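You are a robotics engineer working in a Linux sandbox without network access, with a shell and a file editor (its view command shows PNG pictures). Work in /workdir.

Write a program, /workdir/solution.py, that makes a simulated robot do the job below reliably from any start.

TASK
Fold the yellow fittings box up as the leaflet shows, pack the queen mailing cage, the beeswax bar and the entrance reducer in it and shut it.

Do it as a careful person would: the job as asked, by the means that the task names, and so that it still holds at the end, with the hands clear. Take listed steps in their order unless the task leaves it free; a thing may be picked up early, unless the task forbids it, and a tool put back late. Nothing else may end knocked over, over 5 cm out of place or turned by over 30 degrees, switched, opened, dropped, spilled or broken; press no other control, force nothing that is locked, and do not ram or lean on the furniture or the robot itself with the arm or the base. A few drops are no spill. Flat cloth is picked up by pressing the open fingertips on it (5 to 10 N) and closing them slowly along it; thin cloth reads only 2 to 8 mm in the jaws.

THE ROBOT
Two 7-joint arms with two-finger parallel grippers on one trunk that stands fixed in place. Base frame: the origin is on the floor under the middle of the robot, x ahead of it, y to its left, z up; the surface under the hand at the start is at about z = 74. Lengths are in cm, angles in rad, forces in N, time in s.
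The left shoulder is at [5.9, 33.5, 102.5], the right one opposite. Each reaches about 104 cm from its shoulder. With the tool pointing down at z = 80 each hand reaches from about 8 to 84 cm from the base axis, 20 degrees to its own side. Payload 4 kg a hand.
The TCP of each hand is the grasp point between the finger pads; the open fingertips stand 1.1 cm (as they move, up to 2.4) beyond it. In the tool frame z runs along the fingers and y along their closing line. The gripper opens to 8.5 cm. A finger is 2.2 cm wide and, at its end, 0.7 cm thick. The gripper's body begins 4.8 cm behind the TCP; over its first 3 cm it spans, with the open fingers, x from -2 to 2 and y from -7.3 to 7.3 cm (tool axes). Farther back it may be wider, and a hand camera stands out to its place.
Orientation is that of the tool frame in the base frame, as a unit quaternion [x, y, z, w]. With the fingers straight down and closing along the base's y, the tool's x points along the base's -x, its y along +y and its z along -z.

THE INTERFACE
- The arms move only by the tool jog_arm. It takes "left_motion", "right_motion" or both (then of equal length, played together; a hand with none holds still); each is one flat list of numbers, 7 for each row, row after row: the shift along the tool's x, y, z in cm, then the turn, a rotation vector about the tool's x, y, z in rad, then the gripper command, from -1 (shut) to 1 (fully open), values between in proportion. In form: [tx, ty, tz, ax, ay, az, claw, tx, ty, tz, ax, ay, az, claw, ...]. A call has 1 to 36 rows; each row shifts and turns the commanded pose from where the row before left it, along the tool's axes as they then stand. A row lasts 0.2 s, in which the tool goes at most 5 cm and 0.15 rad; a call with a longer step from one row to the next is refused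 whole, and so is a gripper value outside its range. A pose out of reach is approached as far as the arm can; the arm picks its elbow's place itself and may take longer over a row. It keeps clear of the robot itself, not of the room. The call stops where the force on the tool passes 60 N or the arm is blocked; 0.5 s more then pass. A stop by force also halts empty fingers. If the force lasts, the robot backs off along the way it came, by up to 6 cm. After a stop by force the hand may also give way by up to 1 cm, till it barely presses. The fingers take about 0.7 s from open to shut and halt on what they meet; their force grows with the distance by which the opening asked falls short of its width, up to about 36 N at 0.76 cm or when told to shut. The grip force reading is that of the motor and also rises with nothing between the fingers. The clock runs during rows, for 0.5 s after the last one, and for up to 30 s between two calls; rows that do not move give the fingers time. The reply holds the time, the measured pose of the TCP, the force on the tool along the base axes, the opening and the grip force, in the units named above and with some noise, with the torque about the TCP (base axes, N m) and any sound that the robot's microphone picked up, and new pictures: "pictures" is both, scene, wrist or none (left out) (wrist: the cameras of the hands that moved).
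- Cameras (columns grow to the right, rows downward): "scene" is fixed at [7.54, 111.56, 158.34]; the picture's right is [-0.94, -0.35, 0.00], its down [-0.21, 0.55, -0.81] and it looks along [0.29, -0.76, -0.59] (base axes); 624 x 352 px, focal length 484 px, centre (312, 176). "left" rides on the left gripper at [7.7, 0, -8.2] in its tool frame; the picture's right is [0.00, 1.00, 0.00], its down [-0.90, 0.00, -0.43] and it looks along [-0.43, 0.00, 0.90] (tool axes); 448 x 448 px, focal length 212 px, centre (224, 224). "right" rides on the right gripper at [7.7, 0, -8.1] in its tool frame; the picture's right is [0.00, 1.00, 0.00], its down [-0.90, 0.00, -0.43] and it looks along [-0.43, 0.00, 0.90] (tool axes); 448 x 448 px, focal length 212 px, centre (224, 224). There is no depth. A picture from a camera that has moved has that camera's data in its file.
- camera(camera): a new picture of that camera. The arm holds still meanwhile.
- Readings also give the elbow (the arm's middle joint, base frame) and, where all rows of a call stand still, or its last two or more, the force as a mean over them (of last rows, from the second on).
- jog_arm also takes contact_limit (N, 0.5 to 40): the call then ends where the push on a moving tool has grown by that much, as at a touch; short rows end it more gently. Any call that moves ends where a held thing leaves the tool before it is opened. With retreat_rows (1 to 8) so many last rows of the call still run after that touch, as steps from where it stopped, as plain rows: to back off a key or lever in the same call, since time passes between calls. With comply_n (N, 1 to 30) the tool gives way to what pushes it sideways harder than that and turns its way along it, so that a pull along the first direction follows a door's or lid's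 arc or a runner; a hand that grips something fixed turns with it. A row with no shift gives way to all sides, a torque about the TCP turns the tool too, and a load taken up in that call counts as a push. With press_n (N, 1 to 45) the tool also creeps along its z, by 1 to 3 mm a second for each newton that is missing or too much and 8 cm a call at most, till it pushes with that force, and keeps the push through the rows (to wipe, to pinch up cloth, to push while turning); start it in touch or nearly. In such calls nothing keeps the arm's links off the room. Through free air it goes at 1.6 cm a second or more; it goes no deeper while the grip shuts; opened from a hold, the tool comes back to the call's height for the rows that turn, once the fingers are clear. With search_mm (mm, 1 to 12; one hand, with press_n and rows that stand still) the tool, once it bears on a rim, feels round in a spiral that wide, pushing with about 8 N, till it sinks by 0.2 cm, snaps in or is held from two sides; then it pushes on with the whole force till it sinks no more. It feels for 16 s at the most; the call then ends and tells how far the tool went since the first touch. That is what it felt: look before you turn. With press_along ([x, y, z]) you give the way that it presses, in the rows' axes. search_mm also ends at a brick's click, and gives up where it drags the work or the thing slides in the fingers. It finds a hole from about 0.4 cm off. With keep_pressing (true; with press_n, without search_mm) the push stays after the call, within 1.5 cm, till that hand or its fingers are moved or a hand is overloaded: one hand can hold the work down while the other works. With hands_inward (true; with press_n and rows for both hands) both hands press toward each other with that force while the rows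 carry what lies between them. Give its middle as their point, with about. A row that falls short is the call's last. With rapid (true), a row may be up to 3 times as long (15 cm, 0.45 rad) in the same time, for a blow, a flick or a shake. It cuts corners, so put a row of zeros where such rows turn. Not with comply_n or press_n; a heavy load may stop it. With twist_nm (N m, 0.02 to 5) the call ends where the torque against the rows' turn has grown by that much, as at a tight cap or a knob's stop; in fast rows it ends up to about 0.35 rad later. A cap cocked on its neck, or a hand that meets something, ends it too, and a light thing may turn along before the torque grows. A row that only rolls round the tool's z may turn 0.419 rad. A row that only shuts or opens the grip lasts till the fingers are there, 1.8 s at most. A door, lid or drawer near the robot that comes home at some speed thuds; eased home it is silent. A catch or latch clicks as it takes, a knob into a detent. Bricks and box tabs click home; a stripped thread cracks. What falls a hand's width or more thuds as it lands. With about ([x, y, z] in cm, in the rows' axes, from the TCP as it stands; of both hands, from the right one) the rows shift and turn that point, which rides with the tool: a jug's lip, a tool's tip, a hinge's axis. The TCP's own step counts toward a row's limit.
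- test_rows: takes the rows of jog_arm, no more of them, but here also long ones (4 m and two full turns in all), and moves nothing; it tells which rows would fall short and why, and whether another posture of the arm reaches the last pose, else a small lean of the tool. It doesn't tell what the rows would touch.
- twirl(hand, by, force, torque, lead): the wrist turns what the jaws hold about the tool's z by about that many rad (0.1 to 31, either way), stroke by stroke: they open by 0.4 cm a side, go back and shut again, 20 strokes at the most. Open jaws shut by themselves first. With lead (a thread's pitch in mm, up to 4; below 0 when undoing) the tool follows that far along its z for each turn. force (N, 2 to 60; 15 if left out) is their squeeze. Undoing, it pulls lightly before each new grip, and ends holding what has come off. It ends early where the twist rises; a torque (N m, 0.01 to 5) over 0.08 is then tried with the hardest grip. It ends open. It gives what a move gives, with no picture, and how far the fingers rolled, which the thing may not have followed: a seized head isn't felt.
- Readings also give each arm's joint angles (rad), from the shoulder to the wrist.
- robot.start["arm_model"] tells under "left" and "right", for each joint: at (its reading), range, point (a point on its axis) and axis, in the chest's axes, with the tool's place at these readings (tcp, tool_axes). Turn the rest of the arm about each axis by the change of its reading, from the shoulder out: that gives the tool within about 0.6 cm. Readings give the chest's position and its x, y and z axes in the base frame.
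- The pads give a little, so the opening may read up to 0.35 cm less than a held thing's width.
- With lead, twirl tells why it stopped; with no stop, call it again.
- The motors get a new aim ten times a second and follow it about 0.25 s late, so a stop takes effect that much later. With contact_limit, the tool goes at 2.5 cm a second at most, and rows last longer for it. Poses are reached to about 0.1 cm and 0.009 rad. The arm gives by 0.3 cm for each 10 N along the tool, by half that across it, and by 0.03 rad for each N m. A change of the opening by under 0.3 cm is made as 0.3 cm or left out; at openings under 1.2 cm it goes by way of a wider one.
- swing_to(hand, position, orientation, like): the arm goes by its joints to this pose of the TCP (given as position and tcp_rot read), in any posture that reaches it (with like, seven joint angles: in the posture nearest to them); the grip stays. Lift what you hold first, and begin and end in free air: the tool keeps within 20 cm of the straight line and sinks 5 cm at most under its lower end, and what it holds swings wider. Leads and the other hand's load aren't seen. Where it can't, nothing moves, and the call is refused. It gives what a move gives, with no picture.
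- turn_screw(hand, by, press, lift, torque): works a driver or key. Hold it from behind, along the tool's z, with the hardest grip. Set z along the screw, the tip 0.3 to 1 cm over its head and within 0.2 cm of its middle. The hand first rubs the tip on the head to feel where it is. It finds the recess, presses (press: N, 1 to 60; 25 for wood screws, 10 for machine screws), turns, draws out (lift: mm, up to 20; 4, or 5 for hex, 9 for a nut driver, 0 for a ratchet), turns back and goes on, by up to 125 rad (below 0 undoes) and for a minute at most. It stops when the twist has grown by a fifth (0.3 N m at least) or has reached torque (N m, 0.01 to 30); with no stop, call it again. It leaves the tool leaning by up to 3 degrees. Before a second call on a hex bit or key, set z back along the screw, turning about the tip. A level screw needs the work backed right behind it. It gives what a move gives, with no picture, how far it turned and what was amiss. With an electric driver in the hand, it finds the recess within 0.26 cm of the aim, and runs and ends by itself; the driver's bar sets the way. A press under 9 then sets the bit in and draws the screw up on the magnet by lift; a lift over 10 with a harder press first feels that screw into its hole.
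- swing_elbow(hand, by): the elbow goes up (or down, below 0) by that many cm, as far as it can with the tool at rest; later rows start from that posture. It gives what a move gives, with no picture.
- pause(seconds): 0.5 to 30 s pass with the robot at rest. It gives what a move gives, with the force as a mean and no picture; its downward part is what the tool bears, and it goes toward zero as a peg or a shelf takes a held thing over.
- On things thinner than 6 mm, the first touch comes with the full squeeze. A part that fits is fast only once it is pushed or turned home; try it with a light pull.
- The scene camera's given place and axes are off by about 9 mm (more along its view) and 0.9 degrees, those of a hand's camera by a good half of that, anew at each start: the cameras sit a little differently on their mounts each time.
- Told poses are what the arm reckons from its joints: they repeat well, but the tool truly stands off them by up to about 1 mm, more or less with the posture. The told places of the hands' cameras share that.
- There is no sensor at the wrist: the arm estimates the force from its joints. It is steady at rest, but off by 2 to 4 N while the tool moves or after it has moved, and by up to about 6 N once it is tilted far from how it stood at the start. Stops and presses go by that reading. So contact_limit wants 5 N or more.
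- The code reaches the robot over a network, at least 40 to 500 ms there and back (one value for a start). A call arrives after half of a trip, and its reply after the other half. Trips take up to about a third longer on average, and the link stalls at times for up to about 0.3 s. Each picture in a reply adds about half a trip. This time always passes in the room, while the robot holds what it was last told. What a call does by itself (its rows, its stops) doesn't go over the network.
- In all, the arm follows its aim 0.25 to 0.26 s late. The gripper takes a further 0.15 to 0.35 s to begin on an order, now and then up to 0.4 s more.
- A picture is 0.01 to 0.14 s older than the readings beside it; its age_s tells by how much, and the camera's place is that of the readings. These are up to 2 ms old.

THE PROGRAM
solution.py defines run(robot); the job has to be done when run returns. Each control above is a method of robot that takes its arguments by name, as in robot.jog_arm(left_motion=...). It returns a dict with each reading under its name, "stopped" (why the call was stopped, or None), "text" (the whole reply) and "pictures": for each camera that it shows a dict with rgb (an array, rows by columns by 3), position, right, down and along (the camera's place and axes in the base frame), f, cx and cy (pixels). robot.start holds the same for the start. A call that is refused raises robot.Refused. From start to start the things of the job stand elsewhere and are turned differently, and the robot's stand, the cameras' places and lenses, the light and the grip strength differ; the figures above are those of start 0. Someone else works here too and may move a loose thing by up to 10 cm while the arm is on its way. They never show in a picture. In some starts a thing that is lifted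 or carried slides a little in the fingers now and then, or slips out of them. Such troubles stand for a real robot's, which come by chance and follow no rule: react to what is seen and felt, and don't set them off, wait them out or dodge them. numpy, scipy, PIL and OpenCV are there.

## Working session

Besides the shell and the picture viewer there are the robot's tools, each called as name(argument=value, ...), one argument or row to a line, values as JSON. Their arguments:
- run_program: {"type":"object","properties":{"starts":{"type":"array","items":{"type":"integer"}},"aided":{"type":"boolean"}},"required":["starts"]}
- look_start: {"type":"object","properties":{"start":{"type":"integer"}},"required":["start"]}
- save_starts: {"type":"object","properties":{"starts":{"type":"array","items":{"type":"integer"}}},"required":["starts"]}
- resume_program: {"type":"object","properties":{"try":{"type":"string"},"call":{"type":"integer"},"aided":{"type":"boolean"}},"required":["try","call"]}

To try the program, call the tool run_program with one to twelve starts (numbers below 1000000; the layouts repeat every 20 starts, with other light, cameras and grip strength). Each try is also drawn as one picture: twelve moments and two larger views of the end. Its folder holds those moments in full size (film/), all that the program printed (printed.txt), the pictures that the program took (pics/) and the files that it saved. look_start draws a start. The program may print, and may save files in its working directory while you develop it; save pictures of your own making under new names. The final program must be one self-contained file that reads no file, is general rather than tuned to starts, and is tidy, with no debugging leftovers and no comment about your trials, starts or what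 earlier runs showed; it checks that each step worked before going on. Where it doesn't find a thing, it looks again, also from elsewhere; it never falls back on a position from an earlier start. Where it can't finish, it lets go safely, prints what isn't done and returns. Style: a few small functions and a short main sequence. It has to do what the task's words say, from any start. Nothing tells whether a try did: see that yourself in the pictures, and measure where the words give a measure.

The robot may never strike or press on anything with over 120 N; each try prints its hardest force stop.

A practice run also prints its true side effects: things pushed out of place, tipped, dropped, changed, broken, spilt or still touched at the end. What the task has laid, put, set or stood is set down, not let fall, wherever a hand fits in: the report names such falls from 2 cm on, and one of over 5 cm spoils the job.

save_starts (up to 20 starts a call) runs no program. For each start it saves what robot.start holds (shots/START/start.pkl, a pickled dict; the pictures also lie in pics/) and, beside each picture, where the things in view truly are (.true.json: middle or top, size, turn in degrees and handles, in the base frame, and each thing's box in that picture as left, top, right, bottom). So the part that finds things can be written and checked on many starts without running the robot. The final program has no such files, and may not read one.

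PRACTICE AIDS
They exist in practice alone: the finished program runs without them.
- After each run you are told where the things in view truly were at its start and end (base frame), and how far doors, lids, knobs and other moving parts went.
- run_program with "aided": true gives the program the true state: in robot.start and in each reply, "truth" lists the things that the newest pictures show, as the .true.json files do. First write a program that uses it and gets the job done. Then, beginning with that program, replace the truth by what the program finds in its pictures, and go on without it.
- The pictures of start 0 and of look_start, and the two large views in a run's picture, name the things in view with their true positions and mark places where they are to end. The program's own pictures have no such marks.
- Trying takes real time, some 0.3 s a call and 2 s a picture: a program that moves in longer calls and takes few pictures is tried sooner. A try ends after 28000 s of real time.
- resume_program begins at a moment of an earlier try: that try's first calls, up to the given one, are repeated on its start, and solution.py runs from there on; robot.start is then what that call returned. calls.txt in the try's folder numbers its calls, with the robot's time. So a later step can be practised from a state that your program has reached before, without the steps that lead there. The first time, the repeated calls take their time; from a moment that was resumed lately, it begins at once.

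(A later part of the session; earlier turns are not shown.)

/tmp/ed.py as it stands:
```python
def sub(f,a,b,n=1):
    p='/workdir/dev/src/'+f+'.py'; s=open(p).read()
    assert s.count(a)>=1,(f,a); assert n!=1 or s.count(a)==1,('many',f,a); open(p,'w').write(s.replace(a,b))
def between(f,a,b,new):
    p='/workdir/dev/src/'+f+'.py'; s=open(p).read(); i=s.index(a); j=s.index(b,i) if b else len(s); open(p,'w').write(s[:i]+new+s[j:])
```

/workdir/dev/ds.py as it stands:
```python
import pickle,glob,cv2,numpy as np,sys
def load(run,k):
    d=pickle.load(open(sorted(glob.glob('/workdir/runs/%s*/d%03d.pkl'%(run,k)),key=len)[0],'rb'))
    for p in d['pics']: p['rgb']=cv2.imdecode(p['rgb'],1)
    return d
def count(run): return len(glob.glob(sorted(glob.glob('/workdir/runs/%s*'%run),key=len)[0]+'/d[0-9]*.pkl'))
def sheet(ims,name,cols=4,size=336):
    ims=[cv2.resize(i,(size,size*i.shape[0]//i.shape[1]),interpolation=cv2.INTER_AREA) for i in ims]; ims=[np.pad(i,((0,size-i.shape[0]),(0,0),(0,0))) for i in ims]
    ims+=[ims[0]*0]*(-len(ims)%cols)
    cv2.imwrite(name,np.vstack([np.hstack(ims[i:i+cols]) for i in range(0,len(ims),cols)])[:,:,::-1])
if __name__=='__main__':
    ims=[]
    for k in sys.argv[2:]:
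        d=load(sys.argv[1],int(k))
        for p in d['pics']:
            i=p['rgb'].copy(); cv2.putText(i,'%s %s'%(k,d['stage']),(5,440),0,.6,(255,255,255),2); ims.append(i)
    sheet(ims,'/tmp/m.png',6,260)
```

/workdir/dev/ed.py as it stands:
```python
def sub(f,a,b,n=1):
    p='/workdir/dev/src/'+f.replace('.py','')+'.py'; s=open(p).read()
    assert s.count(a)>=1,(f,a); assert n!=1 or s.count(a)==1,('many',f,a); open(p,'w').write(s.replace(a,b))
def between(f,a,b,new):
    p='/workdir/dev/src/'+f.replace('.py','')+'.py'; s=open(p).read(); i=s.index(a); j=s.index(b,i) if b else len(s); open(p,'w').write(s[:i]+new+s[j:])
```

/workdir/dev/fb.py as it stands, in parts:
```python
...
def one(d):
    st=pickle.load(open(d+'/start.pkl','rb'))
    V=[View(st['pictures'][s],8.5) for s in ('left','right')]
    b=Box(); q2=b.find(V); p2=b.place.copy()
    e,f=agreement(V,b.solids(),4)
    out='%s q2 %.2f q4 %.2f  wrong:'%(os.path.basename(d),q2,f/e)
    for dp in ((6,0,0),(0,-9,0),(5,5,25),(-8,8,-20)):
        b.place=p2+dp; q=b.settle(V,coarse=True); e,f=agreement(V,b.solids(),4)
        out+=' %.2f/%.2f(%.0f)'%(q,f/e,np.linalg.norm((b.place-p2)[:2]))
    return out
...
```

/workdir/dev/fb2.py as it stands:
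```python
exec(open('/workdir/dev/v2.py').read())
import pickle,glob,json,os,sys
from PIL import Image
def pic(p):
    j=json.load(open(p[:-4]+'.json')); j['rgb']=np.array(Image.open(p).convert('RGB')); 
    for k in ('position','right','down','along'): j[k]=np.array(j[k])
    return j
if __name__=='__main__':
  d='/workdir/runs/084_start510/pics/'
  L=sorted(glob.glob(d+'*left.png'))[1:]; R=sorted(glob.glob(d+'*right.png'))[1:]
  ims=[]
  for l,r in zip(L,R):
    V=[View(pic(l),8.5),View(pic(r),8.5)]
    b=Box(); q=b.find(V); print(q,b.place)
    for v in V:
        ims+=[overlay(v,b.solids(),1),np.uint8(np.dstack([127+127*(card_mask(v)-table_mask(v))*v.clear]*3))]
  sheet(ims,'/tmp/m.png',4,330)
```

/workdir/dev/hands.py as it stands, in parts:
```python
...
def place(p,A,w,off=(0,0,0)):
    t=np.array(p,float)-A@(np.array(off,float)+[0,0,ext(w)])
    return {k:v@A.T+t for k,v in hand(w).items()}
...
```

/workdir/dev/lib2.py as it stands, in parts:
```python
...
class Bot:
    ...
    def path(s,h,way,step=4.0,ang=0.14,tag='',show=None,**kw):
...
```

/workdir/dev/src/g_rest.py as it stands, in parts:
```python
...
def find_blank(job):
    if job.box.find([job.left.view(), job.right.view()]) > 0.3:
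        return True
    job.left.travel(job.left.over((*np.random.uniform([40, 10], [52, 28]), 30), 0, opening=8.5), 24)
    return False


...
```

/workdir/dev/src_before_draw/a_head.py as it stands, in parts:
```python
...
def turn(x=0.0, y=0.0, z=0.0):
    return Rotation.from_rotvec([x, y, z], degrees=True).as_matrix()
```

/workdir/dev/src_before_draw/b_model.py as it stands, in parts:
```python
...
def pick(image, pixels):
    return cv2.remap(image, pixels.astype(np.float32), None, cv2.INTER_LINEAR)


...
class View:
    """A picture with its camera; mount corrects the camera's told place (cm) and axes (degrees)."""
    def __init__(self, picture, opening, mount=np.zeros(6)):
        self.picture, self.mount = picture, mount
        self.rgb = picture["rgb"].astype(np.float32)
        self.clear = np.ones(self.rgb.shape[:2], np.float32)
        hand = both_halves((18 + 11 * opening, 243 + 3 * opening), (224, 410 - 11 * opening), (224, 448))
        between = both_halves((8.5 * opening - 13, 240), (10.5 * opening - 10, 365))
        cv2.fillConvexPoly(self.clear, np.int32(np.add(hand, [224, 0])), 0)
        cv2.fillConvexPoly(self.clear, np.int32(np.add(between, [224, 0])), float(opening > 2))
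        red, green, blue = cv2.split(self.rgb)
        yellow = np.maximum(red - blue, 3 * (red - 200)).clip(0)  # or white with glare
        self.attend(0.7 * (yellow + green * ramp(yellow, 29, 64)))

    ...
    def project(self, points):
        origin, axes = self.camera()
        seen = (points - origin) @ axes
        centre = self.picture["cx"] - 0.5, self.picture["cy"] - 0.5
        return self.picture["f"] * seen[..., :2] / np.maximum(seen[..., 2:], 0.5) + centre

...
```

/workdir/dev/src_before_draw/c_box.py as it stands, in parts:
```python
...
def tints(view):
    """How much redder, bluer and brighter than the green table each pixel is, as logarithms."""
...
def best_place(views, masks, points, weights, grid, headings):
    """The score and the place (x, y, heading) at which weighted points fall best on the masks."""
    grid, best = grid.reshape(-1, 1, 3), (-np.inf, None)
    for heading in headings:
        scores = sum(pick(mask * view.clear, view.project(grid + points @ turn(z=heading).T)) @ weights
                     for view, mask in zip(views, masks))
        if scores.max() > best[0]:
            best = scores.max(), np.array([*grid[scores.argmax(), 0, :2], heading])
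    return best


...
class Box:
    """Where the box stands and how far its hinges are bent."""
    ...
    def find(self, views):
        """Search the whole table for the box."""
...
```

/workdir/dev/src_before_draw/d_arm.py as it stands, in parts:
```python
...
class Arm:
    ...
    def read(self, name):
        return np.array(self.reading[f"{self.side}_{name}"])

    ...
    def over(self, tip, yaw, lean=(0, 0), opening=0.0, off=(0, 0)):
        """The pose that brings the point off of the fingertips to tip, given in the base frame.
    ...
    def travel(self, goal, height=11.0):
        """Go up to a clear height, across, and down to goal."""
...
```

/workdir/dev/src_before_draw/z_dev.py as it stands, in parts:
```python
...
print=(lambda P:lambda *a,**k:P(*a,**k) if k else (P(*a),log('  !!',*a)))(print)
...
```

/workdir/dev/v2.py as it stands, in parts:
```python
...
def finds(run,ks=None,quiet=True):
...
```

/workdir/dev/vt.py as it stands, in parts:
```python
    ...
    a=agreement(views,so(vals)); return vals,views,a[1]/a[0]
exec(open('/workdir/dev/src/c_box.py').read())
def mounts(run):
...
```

View /tmp/m.png

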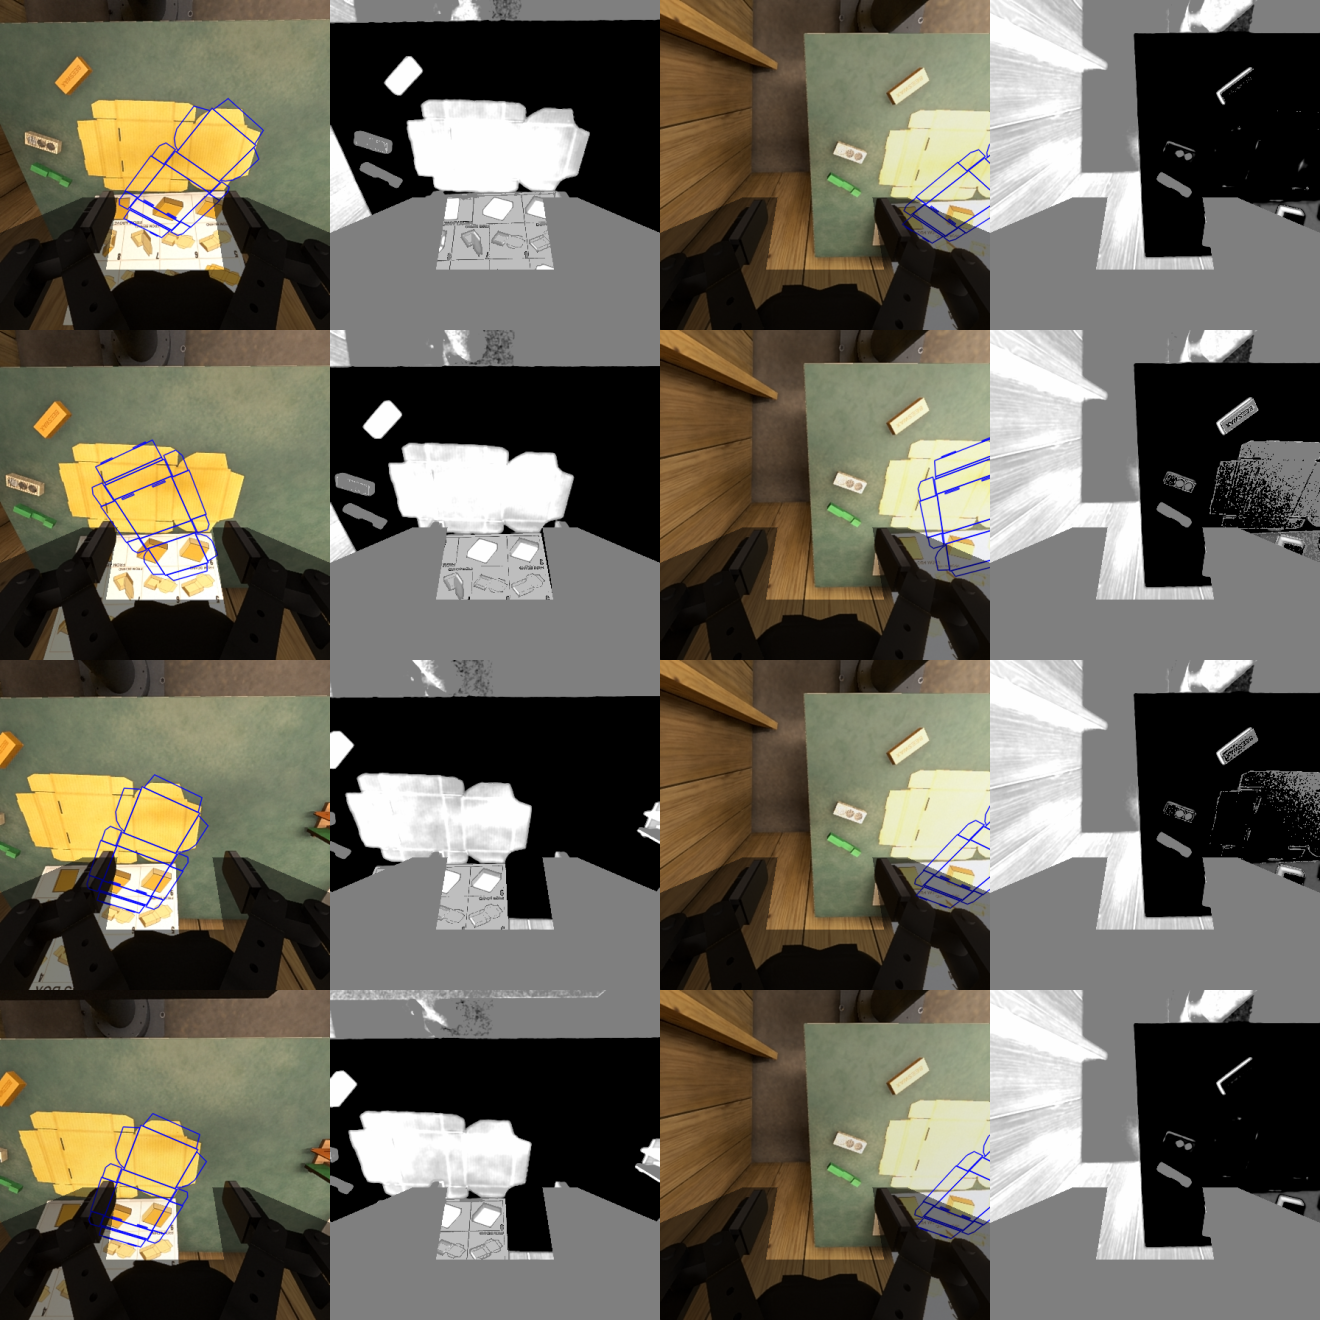

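```bash
cd /workdir && cat > dev/gl.py <<'E'
exec(open('/workdir/dev/v2.py').read())
import glob,json
from PIL import Image
def pic(p):
    j=json.load(open(p[:-4]+'.json')); j['rgb']=np.array(Image.open(p).convert('RGB')); 
    for k in ('position','right','down','along'): j[k]=np.array(j[k])
    return j
d='/workdir/runs/084_start510/pics/'
for p in sorted(glob.glob(d+'*.png')):
    if 'scene' in p: continue
    v=View(pic(p),8.5); r,b,br=tints(v)
    m=v.clear>0
    print(p[-14:], np.percentile(v.rgb[m],[10,50,90,99.9],axis=0).astype(int).tolist(), np.percentile(br[m],[10,50,90,99]))
E
python3 dev/gl.py; ls runs | tail -30 | tr '\n' ' '
```

```text
s/000_left.png [[76, 76, 51], [120, 126, 90], [251, 215, 114], [255, 253, 241]] [-0.44  0.04  0.55  0.71]
/000_right.png [[74, 57, 33], [132, 119, 76], [249, 249, 189], [255, 255, 254]] [-0.97 -0.27  0.45  0.47]
s/001_left.png [[78, 78, 53], [123, 129, 92], [255, 220, 116], [255, 255, 246]] [-0.44  0.04  0.55  0.7 ]
/002_right.png [[68, 52, 30], [122, 110, 70], [231, 231, 175], [239, 237, 236]] [-0.98 -0.28  0.45  0.47]
s/007_left.png [[79, 73, 54], [127, 132, 95], [255, 222, 118], [255, 255, 255]] [-0.54  0.02  0.52  0.66]
/008_right.png [[71, 54, 31], [126, 114, 73], [239, 239, 191], [247, 245, 244]] [-0.97 -0.28  0.45  0.46]
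s/010_left.png [[86, 82, 61], [126, 132, 99], [255, 222, 119], [255, 255, 252]] [-0.44  0.01  0.52  0.65]
/011_right.png [[70, 53, 31], [125, 113, 72], [237, 237, 196], [245, 243, 242]] [-0.99 -0.29  0.44  0.45]
s/014_left.png [[56, 46, 34], [118, 123, 92], [250, 212, 113], [255, 253, 241]] [-0.93 -0.    0.52  0.68]
/015_right.png [[65, 50, 29], [117, 106, 67], [223, 223, 184], [231, 228, 228]] [-1.   -0.3   0.43  0.45]
074_start439 076_start436 077_start436 078_start436 079_start436 080_start431 081_start431 082_start422 082_start434 082_start439 083_start500 083_start501 083_start502 083_start503 083_start504 083_start505 083_start506 083_start507 083_start508 083_start509 084_start510 084_start511 084_start512 084_start513 084_start514 084_start515 084_start516 084_start517 084_start518 084_start519 
```

```bash
cd /workdir && cat dev/ds.py; for r in runs/*; do n=$(ls $r | grep -c -E 'pkl|npz'); [ $n -gt 0 ] && echo -n "$(basename $r):$n "; done
```

```text
import pickle,glob,cv2,numpy as np,sys
def load(run,k):
    d=pickle.load(open(sorted(glob.glob('/workdir/runs/%s*/d%03d.pkl'%(run,k)),key=len)[0],'rb'))
    for p in d['pics']: p['rgb']=cv2.imdecode(p['rgb'],1)
    return d
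def count(run): return len(glob.glob(sorted(glob.glob('/workdir/runs/%s*'%run),key=len)[0]+'/d[0-9]*.pkl'))
def sheet(ims,name,cols=4,size=336):
    ims=[cv2.resize(i,(size,size*i.shape[0]//i.shape[1]),interpolation=cv2.INTER_AREA) for i in ims]; ims=[np.pad(i,((0,size-i.shape[0]),(0,0),(0,0))) for i in ims]
    ims+=[ims[0]*0]*(-len(ims)%cols)
    cv2.imwrite(name,np.vstack([np.hstack(ims[i:i+cols]) for i in range(0,len(ims),cols)])[:,:,::-1])
if __name__=='__main__':
    ims=[]
    for k in sys.argv[2:]:
        d=load(sys.argv[1],int(k))
        for p in d['pics']:
            i=p['rgb'].copy(); cv2.putText(i,'%s %s'%(k,d['stage']),(5,440),0,.6,(255,255,255),2); ims.append(i)
    sheet(ims,'/tmp/m.png',6,260)
011_start4:1 042_start3:15 043_start3:14 044_start3:35 045_start3:6 046_start3:6 047_start16:70 048_start10:75 048_start16:72 048_start2:28 048_start7:79 049_start12:19 049_start2:38 050_start12:80 050_start2:68 050_start3:25 051_start2:38 051_start3:34 052_start0:67 052_start1:75 052_start4:68 052_start5:72 053_start0:68 053_start1:67 053_start10:75 053_start3:78 054_start11:69 054_start13:72 054_start6:83 054_start7:73 054_start8:80 054_start9:77 055_start6:20 056_start14:75 056_start15:67 056_start16:72 056_start17:85 056_start18:72 056_start19:68 056_start2:66 058_start105:21 060_start24:90 060_start32:106 061_start19:6 062_start205:75 062_start207:69 062_start208:70 062_start210:69 062_start212:73 062_start216:70 062_start223:80 062_start237:70 062_start254:68 062_start269:69 064_start212:1 065_start301:14 065_start309:16 068_start212:70 069_start212:36 070_start212:31 071_start212:35 072_start420:85 072_start421:86 072_start422:40 072_start423:139 072_start424:91 072_start425:109 072_start426:110 072_start427:138 072_start428:101 072_start429:93 073_start422:77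 074_start430:93 074_start431:88 074_start432:98 074_start433:94 074_start434:92 074_start435:87 074_start436:119 074_start437:96 074_start438:93 076_start436:4 077_start436:52 078_start436:85 079_start436:90 080_start431:49 081_start431:57 082_start422:72 082_start434:72 082_start439:72 
```

```bash
cd /workdir && cat > dev/gl2.py <<'E'
exec(open('/workdir/dev/v2.py').read())
import io,contextlib,sys
from multiprocessing import Pool
cv2.setNumThreads(1)
orig=scene
def job(a):
    run,gain,norm=a
    def sc(run,k):
        d=load(run,k); b=Box(); b.place,b.angles,b.flat=d['place'],dict(d['angles']),d['flat']
        for p in d['pics']:
            x=p['rgb'].astype(np.float32)*gain
            if norm: x=x*255/max(np.percentile(x[...,0],99.9),225)
            p['rgb']=np.uint8(x.clip(0,255))
        return d,b,[View(p,o,m) for p,o,m in zip(d['pics'],d['opening'],d['mounts'])] if d['kind']=='find' else None
    globals()['scene']=sc
    s=io.StringIO()
    with contextlib.redirect_stdout(s): finds(run)
    return a,s.getvalue()
if __name__=='__main__':
    runs=['053_start10','062_start210','074_start430','062_start212','072_start424','074_start433','062_start208','074_start437']
    jobs=[(r,g,n) for r in runs for g,n in ((1,0),(1,1),(.88,0),(.88,1))]
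    with Pool(2) as p:
        for a,s in p.imap(job,jobs):
            print(a,'lines',s.count('\n'),'miss',s.count('MISS'),'swap',s.count('SWAP'),'false',len(__import__('re').findall(r'\?-?\d+,-?\d+\(',s)),flush=True)
            open('/tmp/gl2.txt','a').write(str(a)+'\n'+s)
E
rm -f /tmp/gl2.txt; time python3 dev/gl2.py
```

```text
('053_start10', 1, 0) lines 3 miss 2 swap 0 false 0
('053_start10', 1, 1) lines 3 miss 2 swap 0 false 0
('053_start10', 0.88, 0) lines 2 miss 2 swap 0 false 0
('053_start10', 0.88, 1) lines 3 miss 2 swap 0 false 0
('062_start210', 1, 0) lines 7 miss 8 swap 0 false 0
('062_start210', 1, 1) lines 7 miss 8 swap 0 false 0
('062_start210', 0.88, 0) lines 7 miss 8 swap 0 false 0
('062_start210', 0.88, 1) lines 7 miss 8 swap 0 false 0
('074_start430', 1, 0) lines 7 miss 8 swap 0 false 0
('074_start430', 1, 1) lines 7 miss 8 swap 0 false 0
('074_start430', 0.88, 0) lines 9 miss 11 swap 0 false 0
('074_start430', 0.88, 1) lines 7 miss 8 swap 0 false 0
('062_start212', 1, 0) lines 0 miss 0 swap 0 false 0
('062_start212', 1, 1) lines 0 miss 0 swap 0 false 0
('062_start212', 0.88, 0) lines 0 miss 0 swap 0 false 0
('062_start212', 0.88, 1) lines 0 miss 0 swap 0 false 0
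('072_start424', 1, 0) lines 12 miss 5 swap 0 false 2
('072_start424', 1, 1) lines 12 miss 5 swap 0 false 2
('072_start424', 0.88, 0) lines 13 miss 11 swap 0 false 1
('072_start424', 0.88, 1) lines 14 miss 6 swap 0 false 3
('074_start433', 1, 0) lines 7 miss 4 swap 0 false 3
('074_start433', 1, 1) lines 7 miss 4 swap 0 false 3
('074_start433', 0.88, 0) lines 7 miss 5 swap 0 false 3
('074_start433', 0.88, 1) lines 7 miss 5 swap 0 false 3
('062_start208', 1, 0) lines 2 miss 1 swap 0 false 0
('062_start208', 1, 1) lines 2 miss 1 swap 0 false 0
('062_start208', 0.88, 0) lines 1 miss 1 swap 0 false 0
('062_start208', 0.88, 1) lines 2 miss 1 swap 0 false 0
('074_start437', 1, 0) lines 14 miss 5 swap 0 false 1
('074_start437', 1, 1) lines 14 miss 5 swap 0 false 1
('074_start437', 0.88, 0) lines 12 miss 5 swap 0 false 0
('074_start437', 0.88, 1) lines 14 miss 5 swap 0 false 1
real	4m44.179s
user	8m57.452s
sys	0m21.055s
```

```bash
cd /workdir && python3 - <<'E'
exec(open('/workdir/dev/ed.py').read())
sub('b_model.py','''        self.rgb = picture["rgb"].astype(np.float32)
''','''        white = max(float(np.percentile(picture["rgb"][..., 0], 99.9)), 225)  # it varies with the exposure
        self.rgb = picture["rgb"].astype(np.float32) * 255 / white
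''')
sub('g_rest.py','''    job.left.travel(job.left.over((*np.random.uniform([40, 10], [52, 28]), 30), 0, opening=8.5), 24)
    return False
''','''    for arm, low, high in ((job.left, (40, 18), (52, 30)), (job.right, (40, -16), (52, -8))):
        arm.travel(arm.over((*np.random.uniform(low, high), 28), 0, opening=8.5), 24)
    return False
''')
E
grep -n "white" dev/src/b_model.py; python3 dev/fb2.py; cat dev/src/d_arm.py
```

```text
90:        white = max(float(np.percentile(picture["rgb"][..., 0], 99.9)), 225)  # it varies with the exposure
91:        self.rgb = picture["rgb"].astype(np.float32) * 255 / white
98:        yellow = np.maximum(red - blue, 3 * (red - 200)).clip(0)  # or white with glare
0.19572829 [ 56.61   1.13 -49.5 ]
0.21928875 [ 55.35   2.05 -40.76]
0.5843183 [53.16  3.86 -1.69]
0.5656104 [53.08  3.91 -1.68]
# ---------------------------------------------------------------- the arms

DOWN = np.diag([-1.0, 1.0, -1.0])
WRIST = 33.3
SWIVEL = {"left": -0.8, "right": -0.35}


def attitude(yaw, lean_x, lean_y):
    return turn(-lean_y, lean_x) @ turn(z=yaw) @ DOWN


def finger_length(opening):
    """How far the fingertips stand beyond the TCP."""
    return np.interp(opening, [2.1, 4.24, 6.44, 7.5, 8.52], [2.39, 2.23, 1.76, 1.45, 1.07])


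def in_steps(start, way, step, twist=8.0):
    """The poses of the rows that lead from start through the poses of a way."""
    rows = []
    for goal in way:
        change = goal - start
        angle = abs(change[3]) + np.hypot(*change[4:6])
        count = int(max(np.linalg.norm(change[:3]) / step, angle / twist)) + 1
        rows += [np.append((start + change * k / count)[:6], goal[6]) for k in range(1, count + 1)]
        start = goal
    return rows


def as_motion(start, rows):
    """Poses as the flat list of steps that jog_arm takes."""
    motion = []
    for row in rows:
        axes = attitude(*start[3:6])
        motion += [*axes.T @ (row - start)[:3],
                   *Rotation.from_matrix(axes.T @ attitude(*row[3:6])).as_rotvec(),
                   np.clip(row[6] / 4.26 - 1, -1, 1)]
        start = row
    return [float(value) for value in motion]


class Arm:
    def __init__(self, robot, side, box):
        self.robot, self.side, self.box = robot, side, box
        self.sign = 1 if side == "left" else -1
        self.shoulder = np.add(robot.start["arm_model"][side]["point"][1], robot.start["chest position"])
        self.reading, self.carrying, self.clicks, self.swivel = robot.start, False, 0, SWIVEL[side]
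        self.mount, self.offset = np.zeros(6), np.zeros(3)  # the errors of its camera's place and of its told poses
        roll = np.degrees(self.read("joint angles")[6])
        self.aim = np.array([0, 0, 0, self.sign * (160 - roll), 0, 0, self.read("grip_width")])
        self.aim = self.measured()

    def read(self, name):
        return np.array(self.reading[f"{self.side}_{name}"])

    def view(self):
        picture = self.robot.camera(camera=self.side)["pictures"][self.side]
        return View({**picture, "position": picture["position"] - self.offset}, self.read("grip_width"), self.mount)

    def measured(self):
        """The pose that the hand has, with the opening last asked for."""
        axes = Rotation.from_quat(self.read("tcp_rot")).as_matrix()
        lean = -np.degrees(axes[:2, 2]) / np.sinc(np.arccos(min(1, -axes[2, 2])) / np.pi)
        rest = attitude(self.aim[3], *lean).T @ axes
        yaw = self.aim[3] - np.degrees(np.arctan2(rest[1, 0], rest[0, 0]))
        return np.array([*self.read("position") - self.offset, yaw, *lean, self.aim[6]])

    def height(self):
        """The fingertips' height over the table."""
        pose = self.measured()
        return pose[2] + attitude(*pose[3:6])[2, 2] * finger_length(self.read("grip_width")) - TABLE

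    def over(self, tip, yaw, lean=(0, 0), opening=0.0, off=(0, 0)):
        """The pose that brings the point off of the fingertips to tip, given in the base frame.

        The hand leans a little more or less where its wrist would be too near to the
        shoulder or too far from it.
        """
        tip, lean = np.add(tip, [0, 0, TABLE]), np.array(lean, float)
        for _ in range(3):
            arm = tip - WRIST * attitude(0, *lean)[:, 2] - self.shoulder
            span = np.linalg.norm(arm)
            excess = span - np.clip(span, 25.5, 71.5)
            lean -= np.degrees(excess / WRIST) * arm[:2] / np.linalg.norm(arm[:2])
        tcp = tip - attitude(yaw, *lean) @ [*off, finger_length(opening)]
        return np.array([*tcp, yaw, *lean, opening])

    def at(self, tip, yaw, lean=(0, 0), opening=0.0, off=(0, 0)):
        """As over, but in the box frame."""
        x, y, heading = self.box.place
        axes = turn(z=heading)
        return self.over(axes @ tip + [x, y, 0], yaw + heading, axes[:2, :2] @ lean, opening, off)

    def move(self, way, step=4.0, twist=8.0, **options):
        """Go through the poses of a way. Tells whether a touch that was asked for ended it."""
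        rows = in_steps(self.aim, way, step, twist)
        while rows:
            motion = {self.side + "_motion": as_motion(self.aim, rows[:36])}
            self.reading = self.robot.jog_arm(**motion, **options)
            self.clicks += self.reading["text"].count("click")
            why = self.reading["stopped"] or re.search(r".*out of reach.*|$", self.reading["text"])[0]
            done = int(re.search(r"row (\d+)|$", why)[1] or 36)
            self.aim, rows = rows[:done][-1], rows[done:]
            if "as was asked" in why:
                self.aim = np.append(self.measured()[:3], self.aim[3:])
                return True
            if why or "press_n" in options:
                goal, self.aim = self.aim, self.measured()
            if re.search("(upper arm|elbow|forearm) on something outside", why):
                self.swivel = SWIVEL[self.side] - 0.6 * self.sign  # the elbow is kept farther in from now on
            if re.search(r"short by 0\.[0-5] cm and 0\.0", why):
                continue
            if "held thing left" in why and not self.carrying:
                rows = in_steps(self.aim, [goal] + rows, step, twist)
            elif why:
                raise Trouble(why)
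        return False

    def shifted(self, shift=(0, 0, 0), opening=None):
        return np.array([*self.aim[:3] + shift, *self.aim[3:6], self.aim[6] if opening is None else opening])

    def grip(self, opening):
        self.move([self.shifted(opening=opening)] * 5)
        return self.read("grip_width")

    def touch(self, goal):
        return self.move([goal], step=0.25, contact_limit=5)

    def press(self, force):
        """Press straight down, and keep pressing till the hand moves again."""
        down = [float(value) for value in -attitude(*self.aim[3:6])[2]]
        self.move([self.aim] * 8, press_n=force, keep_pressing=True, press_along=down)

    def rise(self, height):
        """Lift the fingertips straight up to at least that height, easing off a press first."""
        for _ in range(2):
            up = height - self.height()
            if up > 0.5:
                self.aim = self.measured()
                tip = self.aim[:3] + attitude(*self.aim[3:6])[:, 2] * finger_length(self.aim[6])
                top = self.over((*tip[:2], height), self.aim[3], self.aim[4:6], self.aim[6])
                self.move([self.shifted((0, 0, min(up, z))) for z in (0.5, 1.0, 2.0)] + [top])
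                self.aim = self.measured()

    def relax(self):
        """Swing the elbow back to its usual side, where it is clear of the other arm and of the room."""
        joints = self.read("joint angles")
        missing = self.swivel - joints[2]
        if abs(missing) > 0.3 and not self.carrying:
            joints[2] = np.clip(joints[2] + 2 * missing, -3, 3)
            self.reading = self.robot.swing_to(hand=self.side, position=self.read("position").tolist(),
                                               orientation=self.read("tcp_rot").tolist(), like=joints.tolist())
            self.aim = self.measured()

    def let_go(self):
        """Put down what the hand holds, open it a little and draw it back, unwinding a wrist that is at its end."""
        self.aim, holding = self.measured(), self.carrying and self.read("grip_width") > self.aim[6] + 0.2
        self.carrying = False
        if holding:
            self.touch(self.shifted((0, 0, -self.height())))
        roll, back = self.read("joint angles")[6], np.zeros(7)
        back[3] = self.sign * np.degrees(roll - np.clip(roll, -2.8, 2.8))
        if self.height() < 15:
            self.grip(min(self.read("grip_width") + 1.5, 8.5))
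            back[:3] = -8 * attitude(*self.aim[3:6])[:, 2]
        self.move([self.aim + share * back for share in (0.12, 0.25, 1)], step=1)

    def travel(self, goal, height=11.0):
        """Go up to a clear height, across, and down to goal."""
        self.rise(height)
        above = goal.copy()
        above[2] = max(goal[2], TABLE + height + finger_length(goal[6]))
        self.move([above])
        if height > 10:
            self.relax()
        if np.linalg.norm(goal - self.aim) > 0.15 and self.move([goal], step=1, contact_limit=12):
            raise Trouble(f"the {self.side} hand met something on its way down")
        for allowed in (0.2, 0.25, 0.5):
            error = self.measured() - goal
            if np.linalg.norm(error[:3]) < allowed and np.linalg.norm(error[3:6]) < 6 * allowed:
                self.aim[:3] += error[:3] / 2
                return
            self.aim = self.measured()
            self.move([goal])
        raise Trouble(f"the {self.side} hand does not get to its place")
```

View /tmp/m.png

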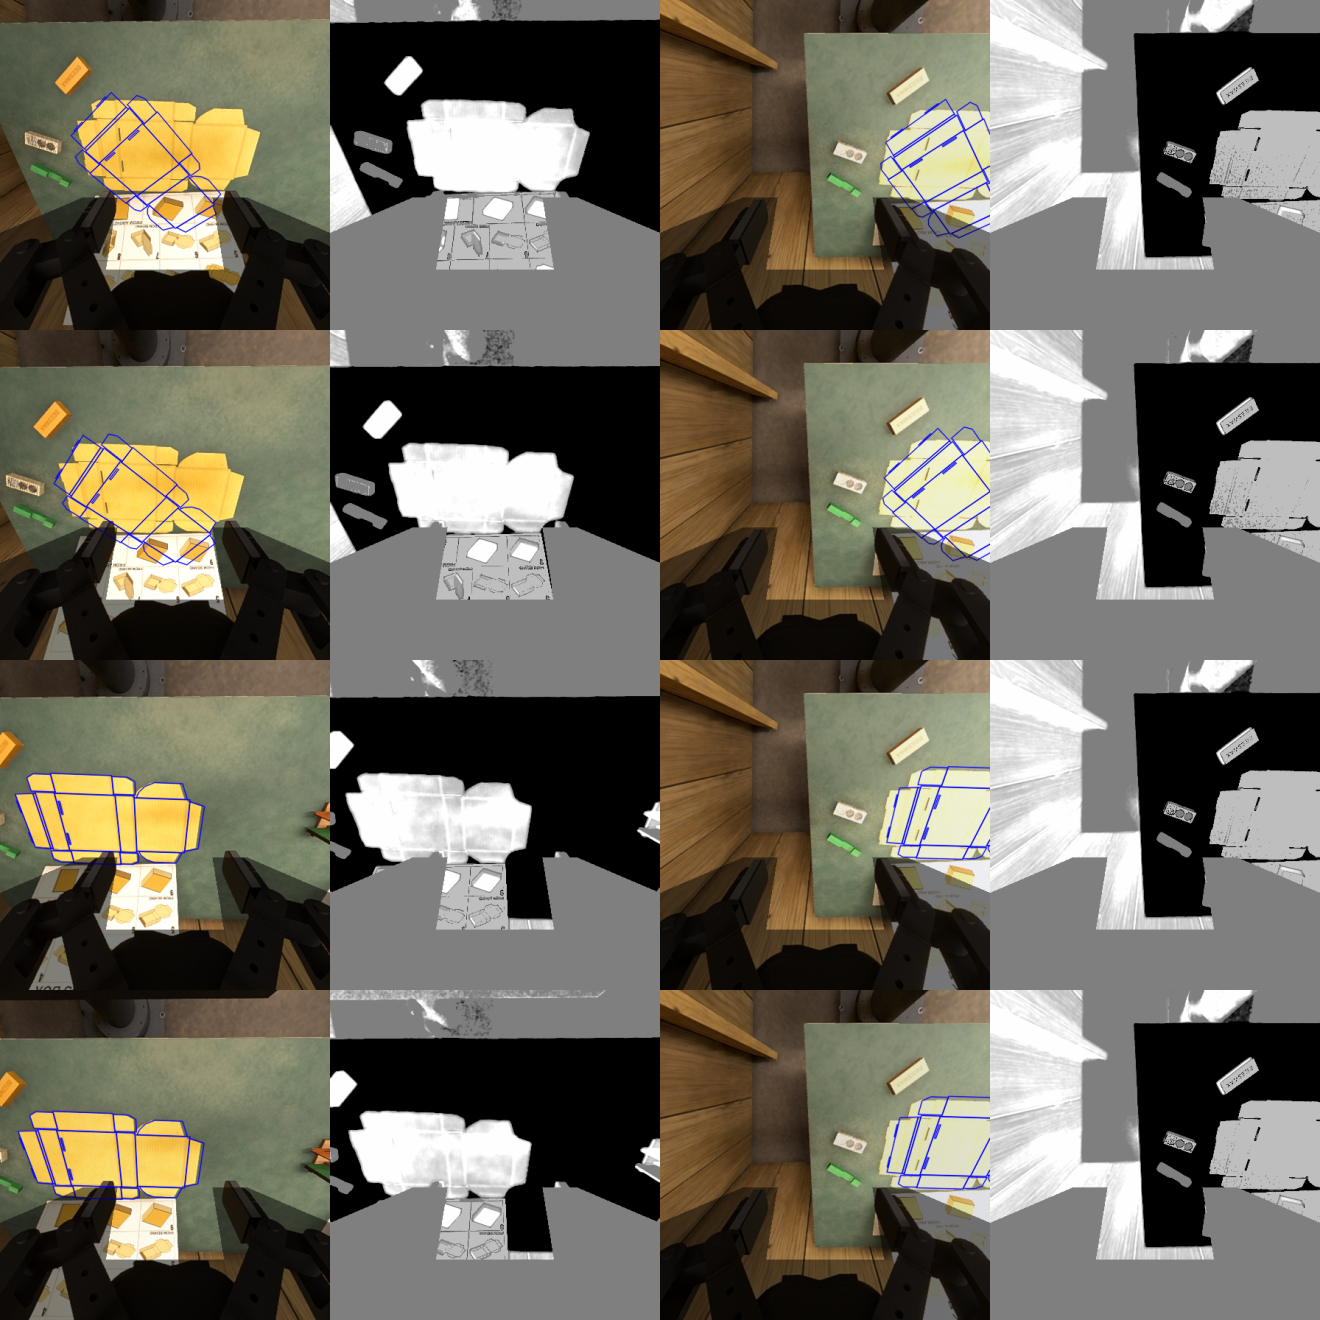

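```bash
cd /workdir && cp dev/src/c_box.py /tmp/c_box_old.py && python3 - <<'E'
exec(open('/workdir/dev/ed.py').read())
sub('c_box.py','''    grid, best = grid.reshape(-1, 1, 3), (-np.inf, None)
    for heading in headings:
        scores = sum(pick(mask * view.clear, view.project(grid + points @ turn(z=heading).T)) @ weights
                     for view, mask in zip(views, masks))
''','''    grid, best = grid.reshape(-1, 1, 3), (-np.inf, None)
    layers = [np.dstack([mask * view.clear, view.clear]) for view, mask in zip(views, masks)]
    for heading in headings:
        seen = sum(pick(layer, view.project(grid + points @ turn(z=heading).T)) for view, layer in zip(views, layers))
        scores = seen[..., 0] / np.maximum(seen[..., 1], 1) @ weights
''')
E
python3 dev/fb2.py
cat > dev/fb3.py <<'E'
exec(open('/workdir/dev/v2.py').read())
import pickle,glob,json,os,sys,time
from multiprocessing import Pool
from PIL import Image
cv2.setNumThreads(1)
def pic(p):
    j=json.load(open(p[:-4]+'.json')); j['rgb']=np.array(Image.open(p).convert('RGB')); 
    for k in ('position','right','down','along'): j[k]=np.array(j[k])
    return j
def one(d):
    out=os.path.basename(d); ps=[]
    if 'shots' in d: P=[pickle.load(open(d+'/start.pkl','rb'))['pictures'][s] for s in ('left','right')]
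    else: P=[pic(sorted(glob.glob(d+'/pics/*%s.png'%s))[1]) for s in ('left','right')]
    for g in (1,.88):
        V=[View({**p,'rgb':np.uint8(p['rgb']*g)},8.5) for p in P]
        t=time.time(); b=Box(); q=b.find(V); out+='  q %.2f %s'%(q,b.place.round(0)); ps.append(q)
    return out+' %.1fs'%(time.time()-t),min(ps)
if __name__=='__main__':
    D=sorted(glob.glob('/workdir/shots/*'))+sorted(glob.glob('/workdir/runs/08[34]*'))
    with Pool(2) as p:
        R=p.map(one,D)
    for l,q in sorted(R,key=lambda r:r[1])[:12]: print(l)
    print(len(R))
E
time python3 dev/fb3.py
```

```text
0.6194732 [53.12  3.31 -1.65]
0.58265424 [53.1   3.47 -1.66]
0.58402985 [53.16  3.86 -1.7 ]
0.56664896 [53.08  3.9  -1.68]
690  q 0.66 [53.  3. -2.]  q 0.04 [ 56.  13. -39.] 1.2s
084_start510  q 0.62 [53.  3. -2.]  q 0.15 [68. 11. 54.] 1.3s
422  q 0.46 [ 47.  26. -10.]  q 0.45 [ 47.  26. -10.] 1.3s
439  q 0.48 [ 44.  15. -15.]  q 0.48 [ 44.  15. -15.] 1.3s
421  q 0.51 [38. 11.  6.]  q 0.51 [38. 11.  6.] 1.3s
434  q 0.53 [ 43.  17. -26.]  q 0.53 [ 43.  17. -26.] 1.2s
084_start519  q 0.57 [ 43.  14. -15.]  q 0.57 [ 43.  14. -15.] 1.4s
13  q 0.59 [42. 14. 16.]  q 0.59 [42. 14. 16.] 1.3s
527  q 0.61 [54. 13. -5.]  q 0.60 [54. 13. -5.] 1.1s
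083_start503  q 0.61 [59.  4.  1.]  q 0.61 [59.  4.  1.] 1.2s
7  q 0.62 [53. 13. -5.]  q 0.63 [53. 13. -5.] 1.2s
510  q 0.63 [53.  3. -2.]  q 0.63 [53.  3. -2.] 1.2s
80
real	1m41.535s
user	2m55.103s
sys	0m23.946s
```

```bash
cd /workdir && cat > dev/gl3.py <<'E'
import glob,cv2,numpy as np
R=[]
for d in sorted(glob.glob('/workdir/runs/08[34]*')+glob.glob('/workdir/runs/06[37]*')):
    for cam in ('left','right'):
        w=[np.percentile(cv2.imread(p)[...,2],99.9) for p in sorted(glob.glob(d+'/pics/*%s.png'%cam))]
        if w: R.append((min(w),np.percentile(w,[10,50,90]).round(),len(w),d[-12:],cam))
for r in sorted(R,key=lambda r:r[0])[:25]: print(r)
E
python3 dev/gl3.py
```

```text
(np.float64(108.0), array([232., 248., 255.]), 80, '067_start411', 'right')
(np.float64(116.0), array([226., 245., 255.]), 78, '083_start505', 'right')
(np.float64(132.0), array([248., 255., 255.]), 85, '084_start517', 'right')
(np.float64(136.0), array([230., 243., 255.]), 75, '063_start301', 'right')
(np.float64(141.0), array([246., 255., 255.]), 86, '083_start509', 'right')
(np.float64(154.0), array([244., 255., 255.]), 86, '083_start508', 'right')
(np.float64(155.0), array([240., 255., 255.]), 75, '063_start302', 'right')
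(np.float64(155.0), array([234., 255., 255.]), 128, '067_start418', 'right')
(np.float64(155.0), array([244., 255., 255.]), 75, '083_start501', 'right')
(np.float64(156.0), array([237., 253., 255.]), 75, '063_start305', 'right')
(np.float64(162.0), array([253., 255., 255.]), 79, '084_start516', 'right')
(np.float64(166.2970000000205), array([250., 255., 255.]), 74, '083_start504', 'right')
(np.float64(173.0), array([239., 253., 255.]), 76, '063_start308', 'right')
(np.float64(173.0), array([255., 255., 255.]), 86, '063_start309', 'right')
(np.float64(174.0), array([216., 232., 248.]), 86, '084_start511', 'right')
(np.float64(175.0), array([252., 255., 255.]), 77, '067_start415', 'right')
(np.float64(175.0), array([193., 209., 220.]), 61, '083_start500', 'left')
(np.float64(176.0), array([235., 250., 255.]), 80, '083_start502', 'right')
(np.float64(183.0), array([255., 255., 255.]), 76, '067_start416', 'right')
(np.float64(184.0), array([206., 217., 230.]), 61, '063_start302', 'left')
(np.float64(185.0), array([255., 255., 255.]), 68, '063_start304', 'right')
(np.float64(185.0), array([196., 208., 220.]), 62, '067_start413', 'left')
(np.float64(185.0), array([250., 255., 255.]), 75, '067_start417', 'right')
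(np.float64(186.0), array([205., 217., 228.]), 61, '083_start505', 'left')
(np.float64(187.0), array([210., 226., 241.]), 63, '084_start517', 'left')
```

```bash
cd /workdir && sed -i 's/99.9)), 225)/99.9)), 220)/' dev/src/b_model.py && cat dev/mk3 && dev/mk3 && wc -l solution.py
```

```text
#!/bin/bash
# mk3 [first] [last] [verbose panels] [state file]: dev build with logging; "mk3 final" builds the clean one
cd /workdir/dev/src; cat a_head.py b_model.py c_box.py d_arm.py f_steps.py g_rest.py h_main.py | grep -v "DEBUG" > /workdir/solution.py
if [ "$1" != final ]; then cat z_dev.py >> /workdir/solution.py
echo "FIRST=${1:-None}; LAST=${2:-None}; VERBOSE=${3:-None}" >> /workdir/solution.py
[ -n "$4" ] && python3 -c "print('STATE=',open('/workdir/$4','rb').read())" >> /workdir/solution.py; fi
python3 -m py_compile /workdir/solution.py
1422 solution.py
```

run_program(
  starts=[510,690],
  aided=true,
)

```text
start 510: the program ran to its end; ended at 1329 s after 601 calls; force stops 0; side effects: none; picture: runs/086_start510/film.png
truly, at the start (base frame, cm): yellow fittings box middle [53.2, 2.5, 74.1], turned -2.0 degrees; queen mailing cage middle [50.1, -25.2, 75.0], turned -111.0 degrees; yellow fittings box inside top [53.2, 2.7, 74.3], turned -2.0 degrees; beeswax bar middle [34.5, -13.0, 74.9], turned -53.0 degrees; entrance reducer middle [60.3, -26.1, 74.9], turned -124.0 degrees; yellow fittings box left back ear middle [42.5, 12.9, 74.1], turned to 0.0 degrees (shut 90.0, open 0.0); yellow fittings box left side middle [42.2, 2.9, 74.1], turned to 0.0 degrees (shut 90.0, open 0.0); yellow fittings box back wall middle [53.6, 12.6, 74.1], turned to -0.0 degrees (shut 90.0, open 0.0); yellow fittings box left lid wing middle [43.9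, 22.8, 74.1], turned to 0.0 degrees (shut 90.0, open 0.0); yellow fittings box left front ear middle [41.8, -7.3, 74.1], turned to -0.0 degrees (shut 90.0, open 0.0); yellow fittings box lid middle [53.9, 22.1, 74.1], turned to 0.0 degrees (shut 90.0, open 0.0); yellow fittings box front wall middle [52.9, -7.6, 74.1], turned to -0.0 degrees (shut 90.0, open 0.0); yellow fittings box inner wall middle [52.7, -13.0, 74.1], turned to 0.0 degrees (shut 90.0, open 0.0); yellow fittings box right back ear middle [64.6, 12.1, 74.1], turned to 0.0 degrees (shut 90.0, open 0.0); yellow fittings box right side middle [64.3, 2.1, 74.1], turned to 0.0 degrees (shut 90.0, open 0.0); yellow fittings box wall top middle [52.8, -10.3, 74.1], turned to -0.0 degrees (shut 90.0, open 0.0)
truly, at the end (base frame, cm): yellow fittings box inside top [43.9, 15.2, 74.3], turned 0.0 degrees; yellow fittings box wall top middle [43.9, 7.6, 79.0], turned to 89.6 degrees (shut 90.0, open 0.0); yellow fittings box front wall middle [43.9, 7.3, 76.6], turned to 89.4 degrees (shut 90.0, open 0.0); yellow fittings box inner wall middle [43.9, 8.0, 76.6], turned to 89.6 degrees (shut 90.0, open 0.0); yellow fittings box lid flap middle [43.9, 8.5, 76.7], turned to 85.7 degrees (shut 90.0, open 0.0); yellow fittings box lid middle [43.9, 15.7, 78.8], turned to 93.9 degrees (shut 90.0, open 0.0); yellow fittings box back wall middle [44.0, 22.8, 76.6], turned to 87.4 degrees (shut 90.0, open 0.0); yellow fittings box right side middle [52.6, 14.9, 76.6], turned to 89.4 degrees (shut 90.0, open 0.0); yellow fittings box left lid wing middle [35.7, 15.5, 76.9], turned to 88.2 degrees (shut 90.0, open 0.0); yellow fittings box left side middle [35.2, 15.0, 76.6], turned to 89.4 degrees (shut 90.0,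 open 0.0); fittings box leaflet middle [77.1, 6.5, 87.3], turned -88.0 degrees; slotted separator middle [49.0, 73.5, 78.7], turned -90.0 degrees; follower board middle [54.0, 73.5, 81.7], turned -90.0 degrees; board rack middle [51.5, 73.5, 76.1], turned -90.0 degrees
truly, parts that move: yellow fittings box left back ear turns from 90 (shut) to 0 (open) degrees: 0 at the start, -70.1 to 89.4 on the way, 89.4 at the end; yellow fittings box left side turns from 90 (shut) to 0 (open) degrees: 0 at the start, 0 to 158.6 on the way, 89.4 at the end; yellow fittings box back wall turns from 90 (shut) to 0 (open) degrees: -0 at the start, -1.8 to 90.5 on the way, 87.4 at the end; yellow fittings box left lid wing turns from 90 (shut) to 0 (open) degrees: 0 at the start, 0 to 108.7 on the way, 88.2 at the end; yellow fittings box left front ear turns from 90 (shut) to 0 (open) degrees: -0 at the start, -70.1 to 104.6 on the way, 89.6 at the end; yellow fittings box lid turns from 90 (shut) to 0 (open) degrees: 0 at the start, -0.4 to 93.9 on the way, 93.9 at the end; yellow fittings box front wall turns from 90 (shut) to 0 (open) degrees: -0 at the start, -0.1 to 92.3 on the way, 89.4 at the end; yellow fittings box inner wall turns from 90 (shut) to 0 (open) degrees: 0 at the start, 0 to 120.6 on the way, 89.6 at the end

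start 690: the program ran to its end; ended at 1380 s after 606 calls; force stops 0; side effects: none; picture: runs/086_start690/film.png
truly, at the start (base frame, cm): yellow fittings box middle [53.2, 2.5, 74.1], turned -2.0 degrees; queen mailing cage middle [50.1, -25.2, 75.0], turned -111.0 degrees; yellow fittings box inside top [53.2, 2.7, 74.3], turned -2.0 degrees; beeswax bar middle [34.5, -13.0, 74.9], turned -53.0 degrees; entrance reducer middle [60.3, -26.1, 74.9], turned -124.0 degrees; yellow fittings box left back ear middle [42.5, 12.9, 74.1], turned to 0.0 degrees (shut 90.0, open 0.0); yellow fittings box left side middle [42.2, 2.9, 74.1], turned to 0.0 degrees (shut 90.0, open 0.0); yellow fittings box back wall middle [53.6, 12.6, 74.1], turned to -0.0 degrees (shut 90.0, open 0.0); yellow fittings box inner wall middle [52.7, -13.0, 74.1], turned to 0.0 degrees (shut 90.0, open 0.0); yellow fittings box left lid wing middle [43.9, 22.8, 74.1], turned to 0.0 degrees (shut 90.0, open 0.0); yellow fittings box left front ear middle [41.8, -7.3, 74.1], turned to -0.0 degrees (shut 90.0, open 0.0); yellow fittings box lid middle [53.9, 22.1, 74.1], turned to 0.0 degrees (shut 90.0, open 0.0); yellow fittings box front wall middle [52.9, -7.6, 74.1], turned to -0.0 degrees (shut 90.0, open 0.0); yellow fittings box wall top middle [52.8, -10.3, 74.1], turned to -0.0 degrees (shut 90.0, open 0.0); yellow fittings box right back ear middle [64.6, 12.1, 74.1], turned to 0.0 degrees (shut 90.0, open 0.0); yellow fittings box right side middle [64.3, 2.1, 74.1], turned to 0.0 degrees (shut 90.0, open 0.0)
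truly, at the end (base frame, cm): yellow fittings box inside top [44.0, 15.0, 74.3], turned 0.0 degrees; yellow fittings box wall top middle [43.9, 7.4, 78.9], turned to 91.3 degrees (shut 90.0, open 0.0); yellow fittings box front wall middle [43.9, 7.1, 76.6], turned to 89.4 degrees (shut 90.0, open 0.0); yellow fittings box inner wall middle [43.9, 7.8, 76.6], turned to 87.9 degrees (shut 90.0, open 0.0); yellow fittings box lid flap middle [43.9, 8.3, 76.6], turned to 85.7 degrees (shut 90.0, open 0.0); yellow fittings box lid middle [44.0, 15.5, 78.8], turned to 93.9 degrees (shut 90.0, open 0.0); yellow fittings box back wall middle [44.0, 22.6, 76.6], turned to 87.4 degrees (shut 90.0, open 0.0); yellow fittings box right lid wing middle [52.2, 15.2, 76.9], turned to 87.9 degrees (shut 90.0, open 0.0); yellow fittings box right side middle [52.6, 14.7, 76.6], turned to 89.5 degrees (shut 90.0, open 0.0); yellow fittings box left lid wing middle [35.7, 15.3, 76.9], turned to 88.0 degrees (shut 90.0, open 0.0); yellow fittings box left side middle [35.3, 14.9, 76.6], turned to 89.5 degrees (shut 90.0, open 0.0); fittings box leaflet middle [77.1, 6.5, 87.3], turned -88.0 degrees; slotted separator middle [49.0, 73.5, 78.7], turned -90.0 degrees; follower board middle [54.0, 73.5, 81.7], turned -90.0 degrees; board rack middle [51.5, 73.5, 76.1], turned -90.0 degrees
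truly, parts that move: yellow fittings box left back ear turns from 90 (shut) to 0 (open) degrees: 0 at the start, -59.2 to 89.4 on the way, 89.4 at the end; yellow fittings box left side turns from 90 (shut) to 0 (open) degrees: 0 at the start, 0 to 155.8 on the way, 89.5 at the end; yellow fittings box back wall turns from 90 (shut) to 0 (open) degrees: -0 at the start, -1.5 to 90.5 on the way, 87.4 at the end; yellow fittings box inner wall turns from 90 (shut) to 0 (open) degrees: 0 at the start, 0 to 121.7 on the way, 87.9 at the end; yellow fittings box left lid wing turns from 90 (shut) to 0 (open) degrees: 0 at the start, 0 to 111.4 on the way, 88 at the end; yellow fittings box left front ear turns from 90 (shut) to 0 (open) degrees: -0 at the start, -59.2 to 104.5 on the way, 89.6 at the end; yellow fittings box lid turns from 90 (shut) to 0 (open) degrees: 0 at the start, -0.4 to 93.9 on the way, 93.9 at the end; yellow fittings box front wall turns from 90 (shut) to 0 (open) degrees: -0 at the start, -0 to 92.4 on the way, 89.4 at the end
```

```bash
cd /workdir && cat runs/086_start510/printed.txt | tail -20; cat runs/086_start690/printed.txt | tail; cat dev/sheet.py; python3 dev/sheet.py 086; grep -n -i -E "pack|trouble" runs/086_start690/log.txt | cut -c1-200 | head -50
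```

```text
import sys,glob,os
from PIL import Image, ImageDraw
runs=sorted(glob.glob(f'/workdir/runs/{sys.argv[1]}_start*'))
S=330
n=len(runs); cols=4
W=Image.new('RGB',(cols*S, ((n+1)//2)*S))
for i,r in enumerate(runs):
    L=sorted(glob.glob(r+'/pics/*_left.png'),key=lambda p:int(os.path.basename(p).split('_')[0]))
    R=sorted(glob.glob(r+'/pics/*_right.png'))
    for k,p in enumerate((L[-2],L[-1])):
        im=Image.open(p).convert('RGB').resize((S,S))
        ImageDraw.Draw(im).text((4,4),os.path.basename(r)+' '+os.path.basename(p),fill=(255,0,0))
        W.paste(im,((i%2*2+k)*S,i//2*S))
W.save('/tmp/m.png')
25:509 pack the queen mailing: 60:q0.2b0.1 61:q0.0 63:
26:532 pack the beeswax bar: 64:b0.1 65:b0.2 67:
27:553 pack the entrance redu: 68: 69:e0.2 70:e0.1 72:e0.1
```

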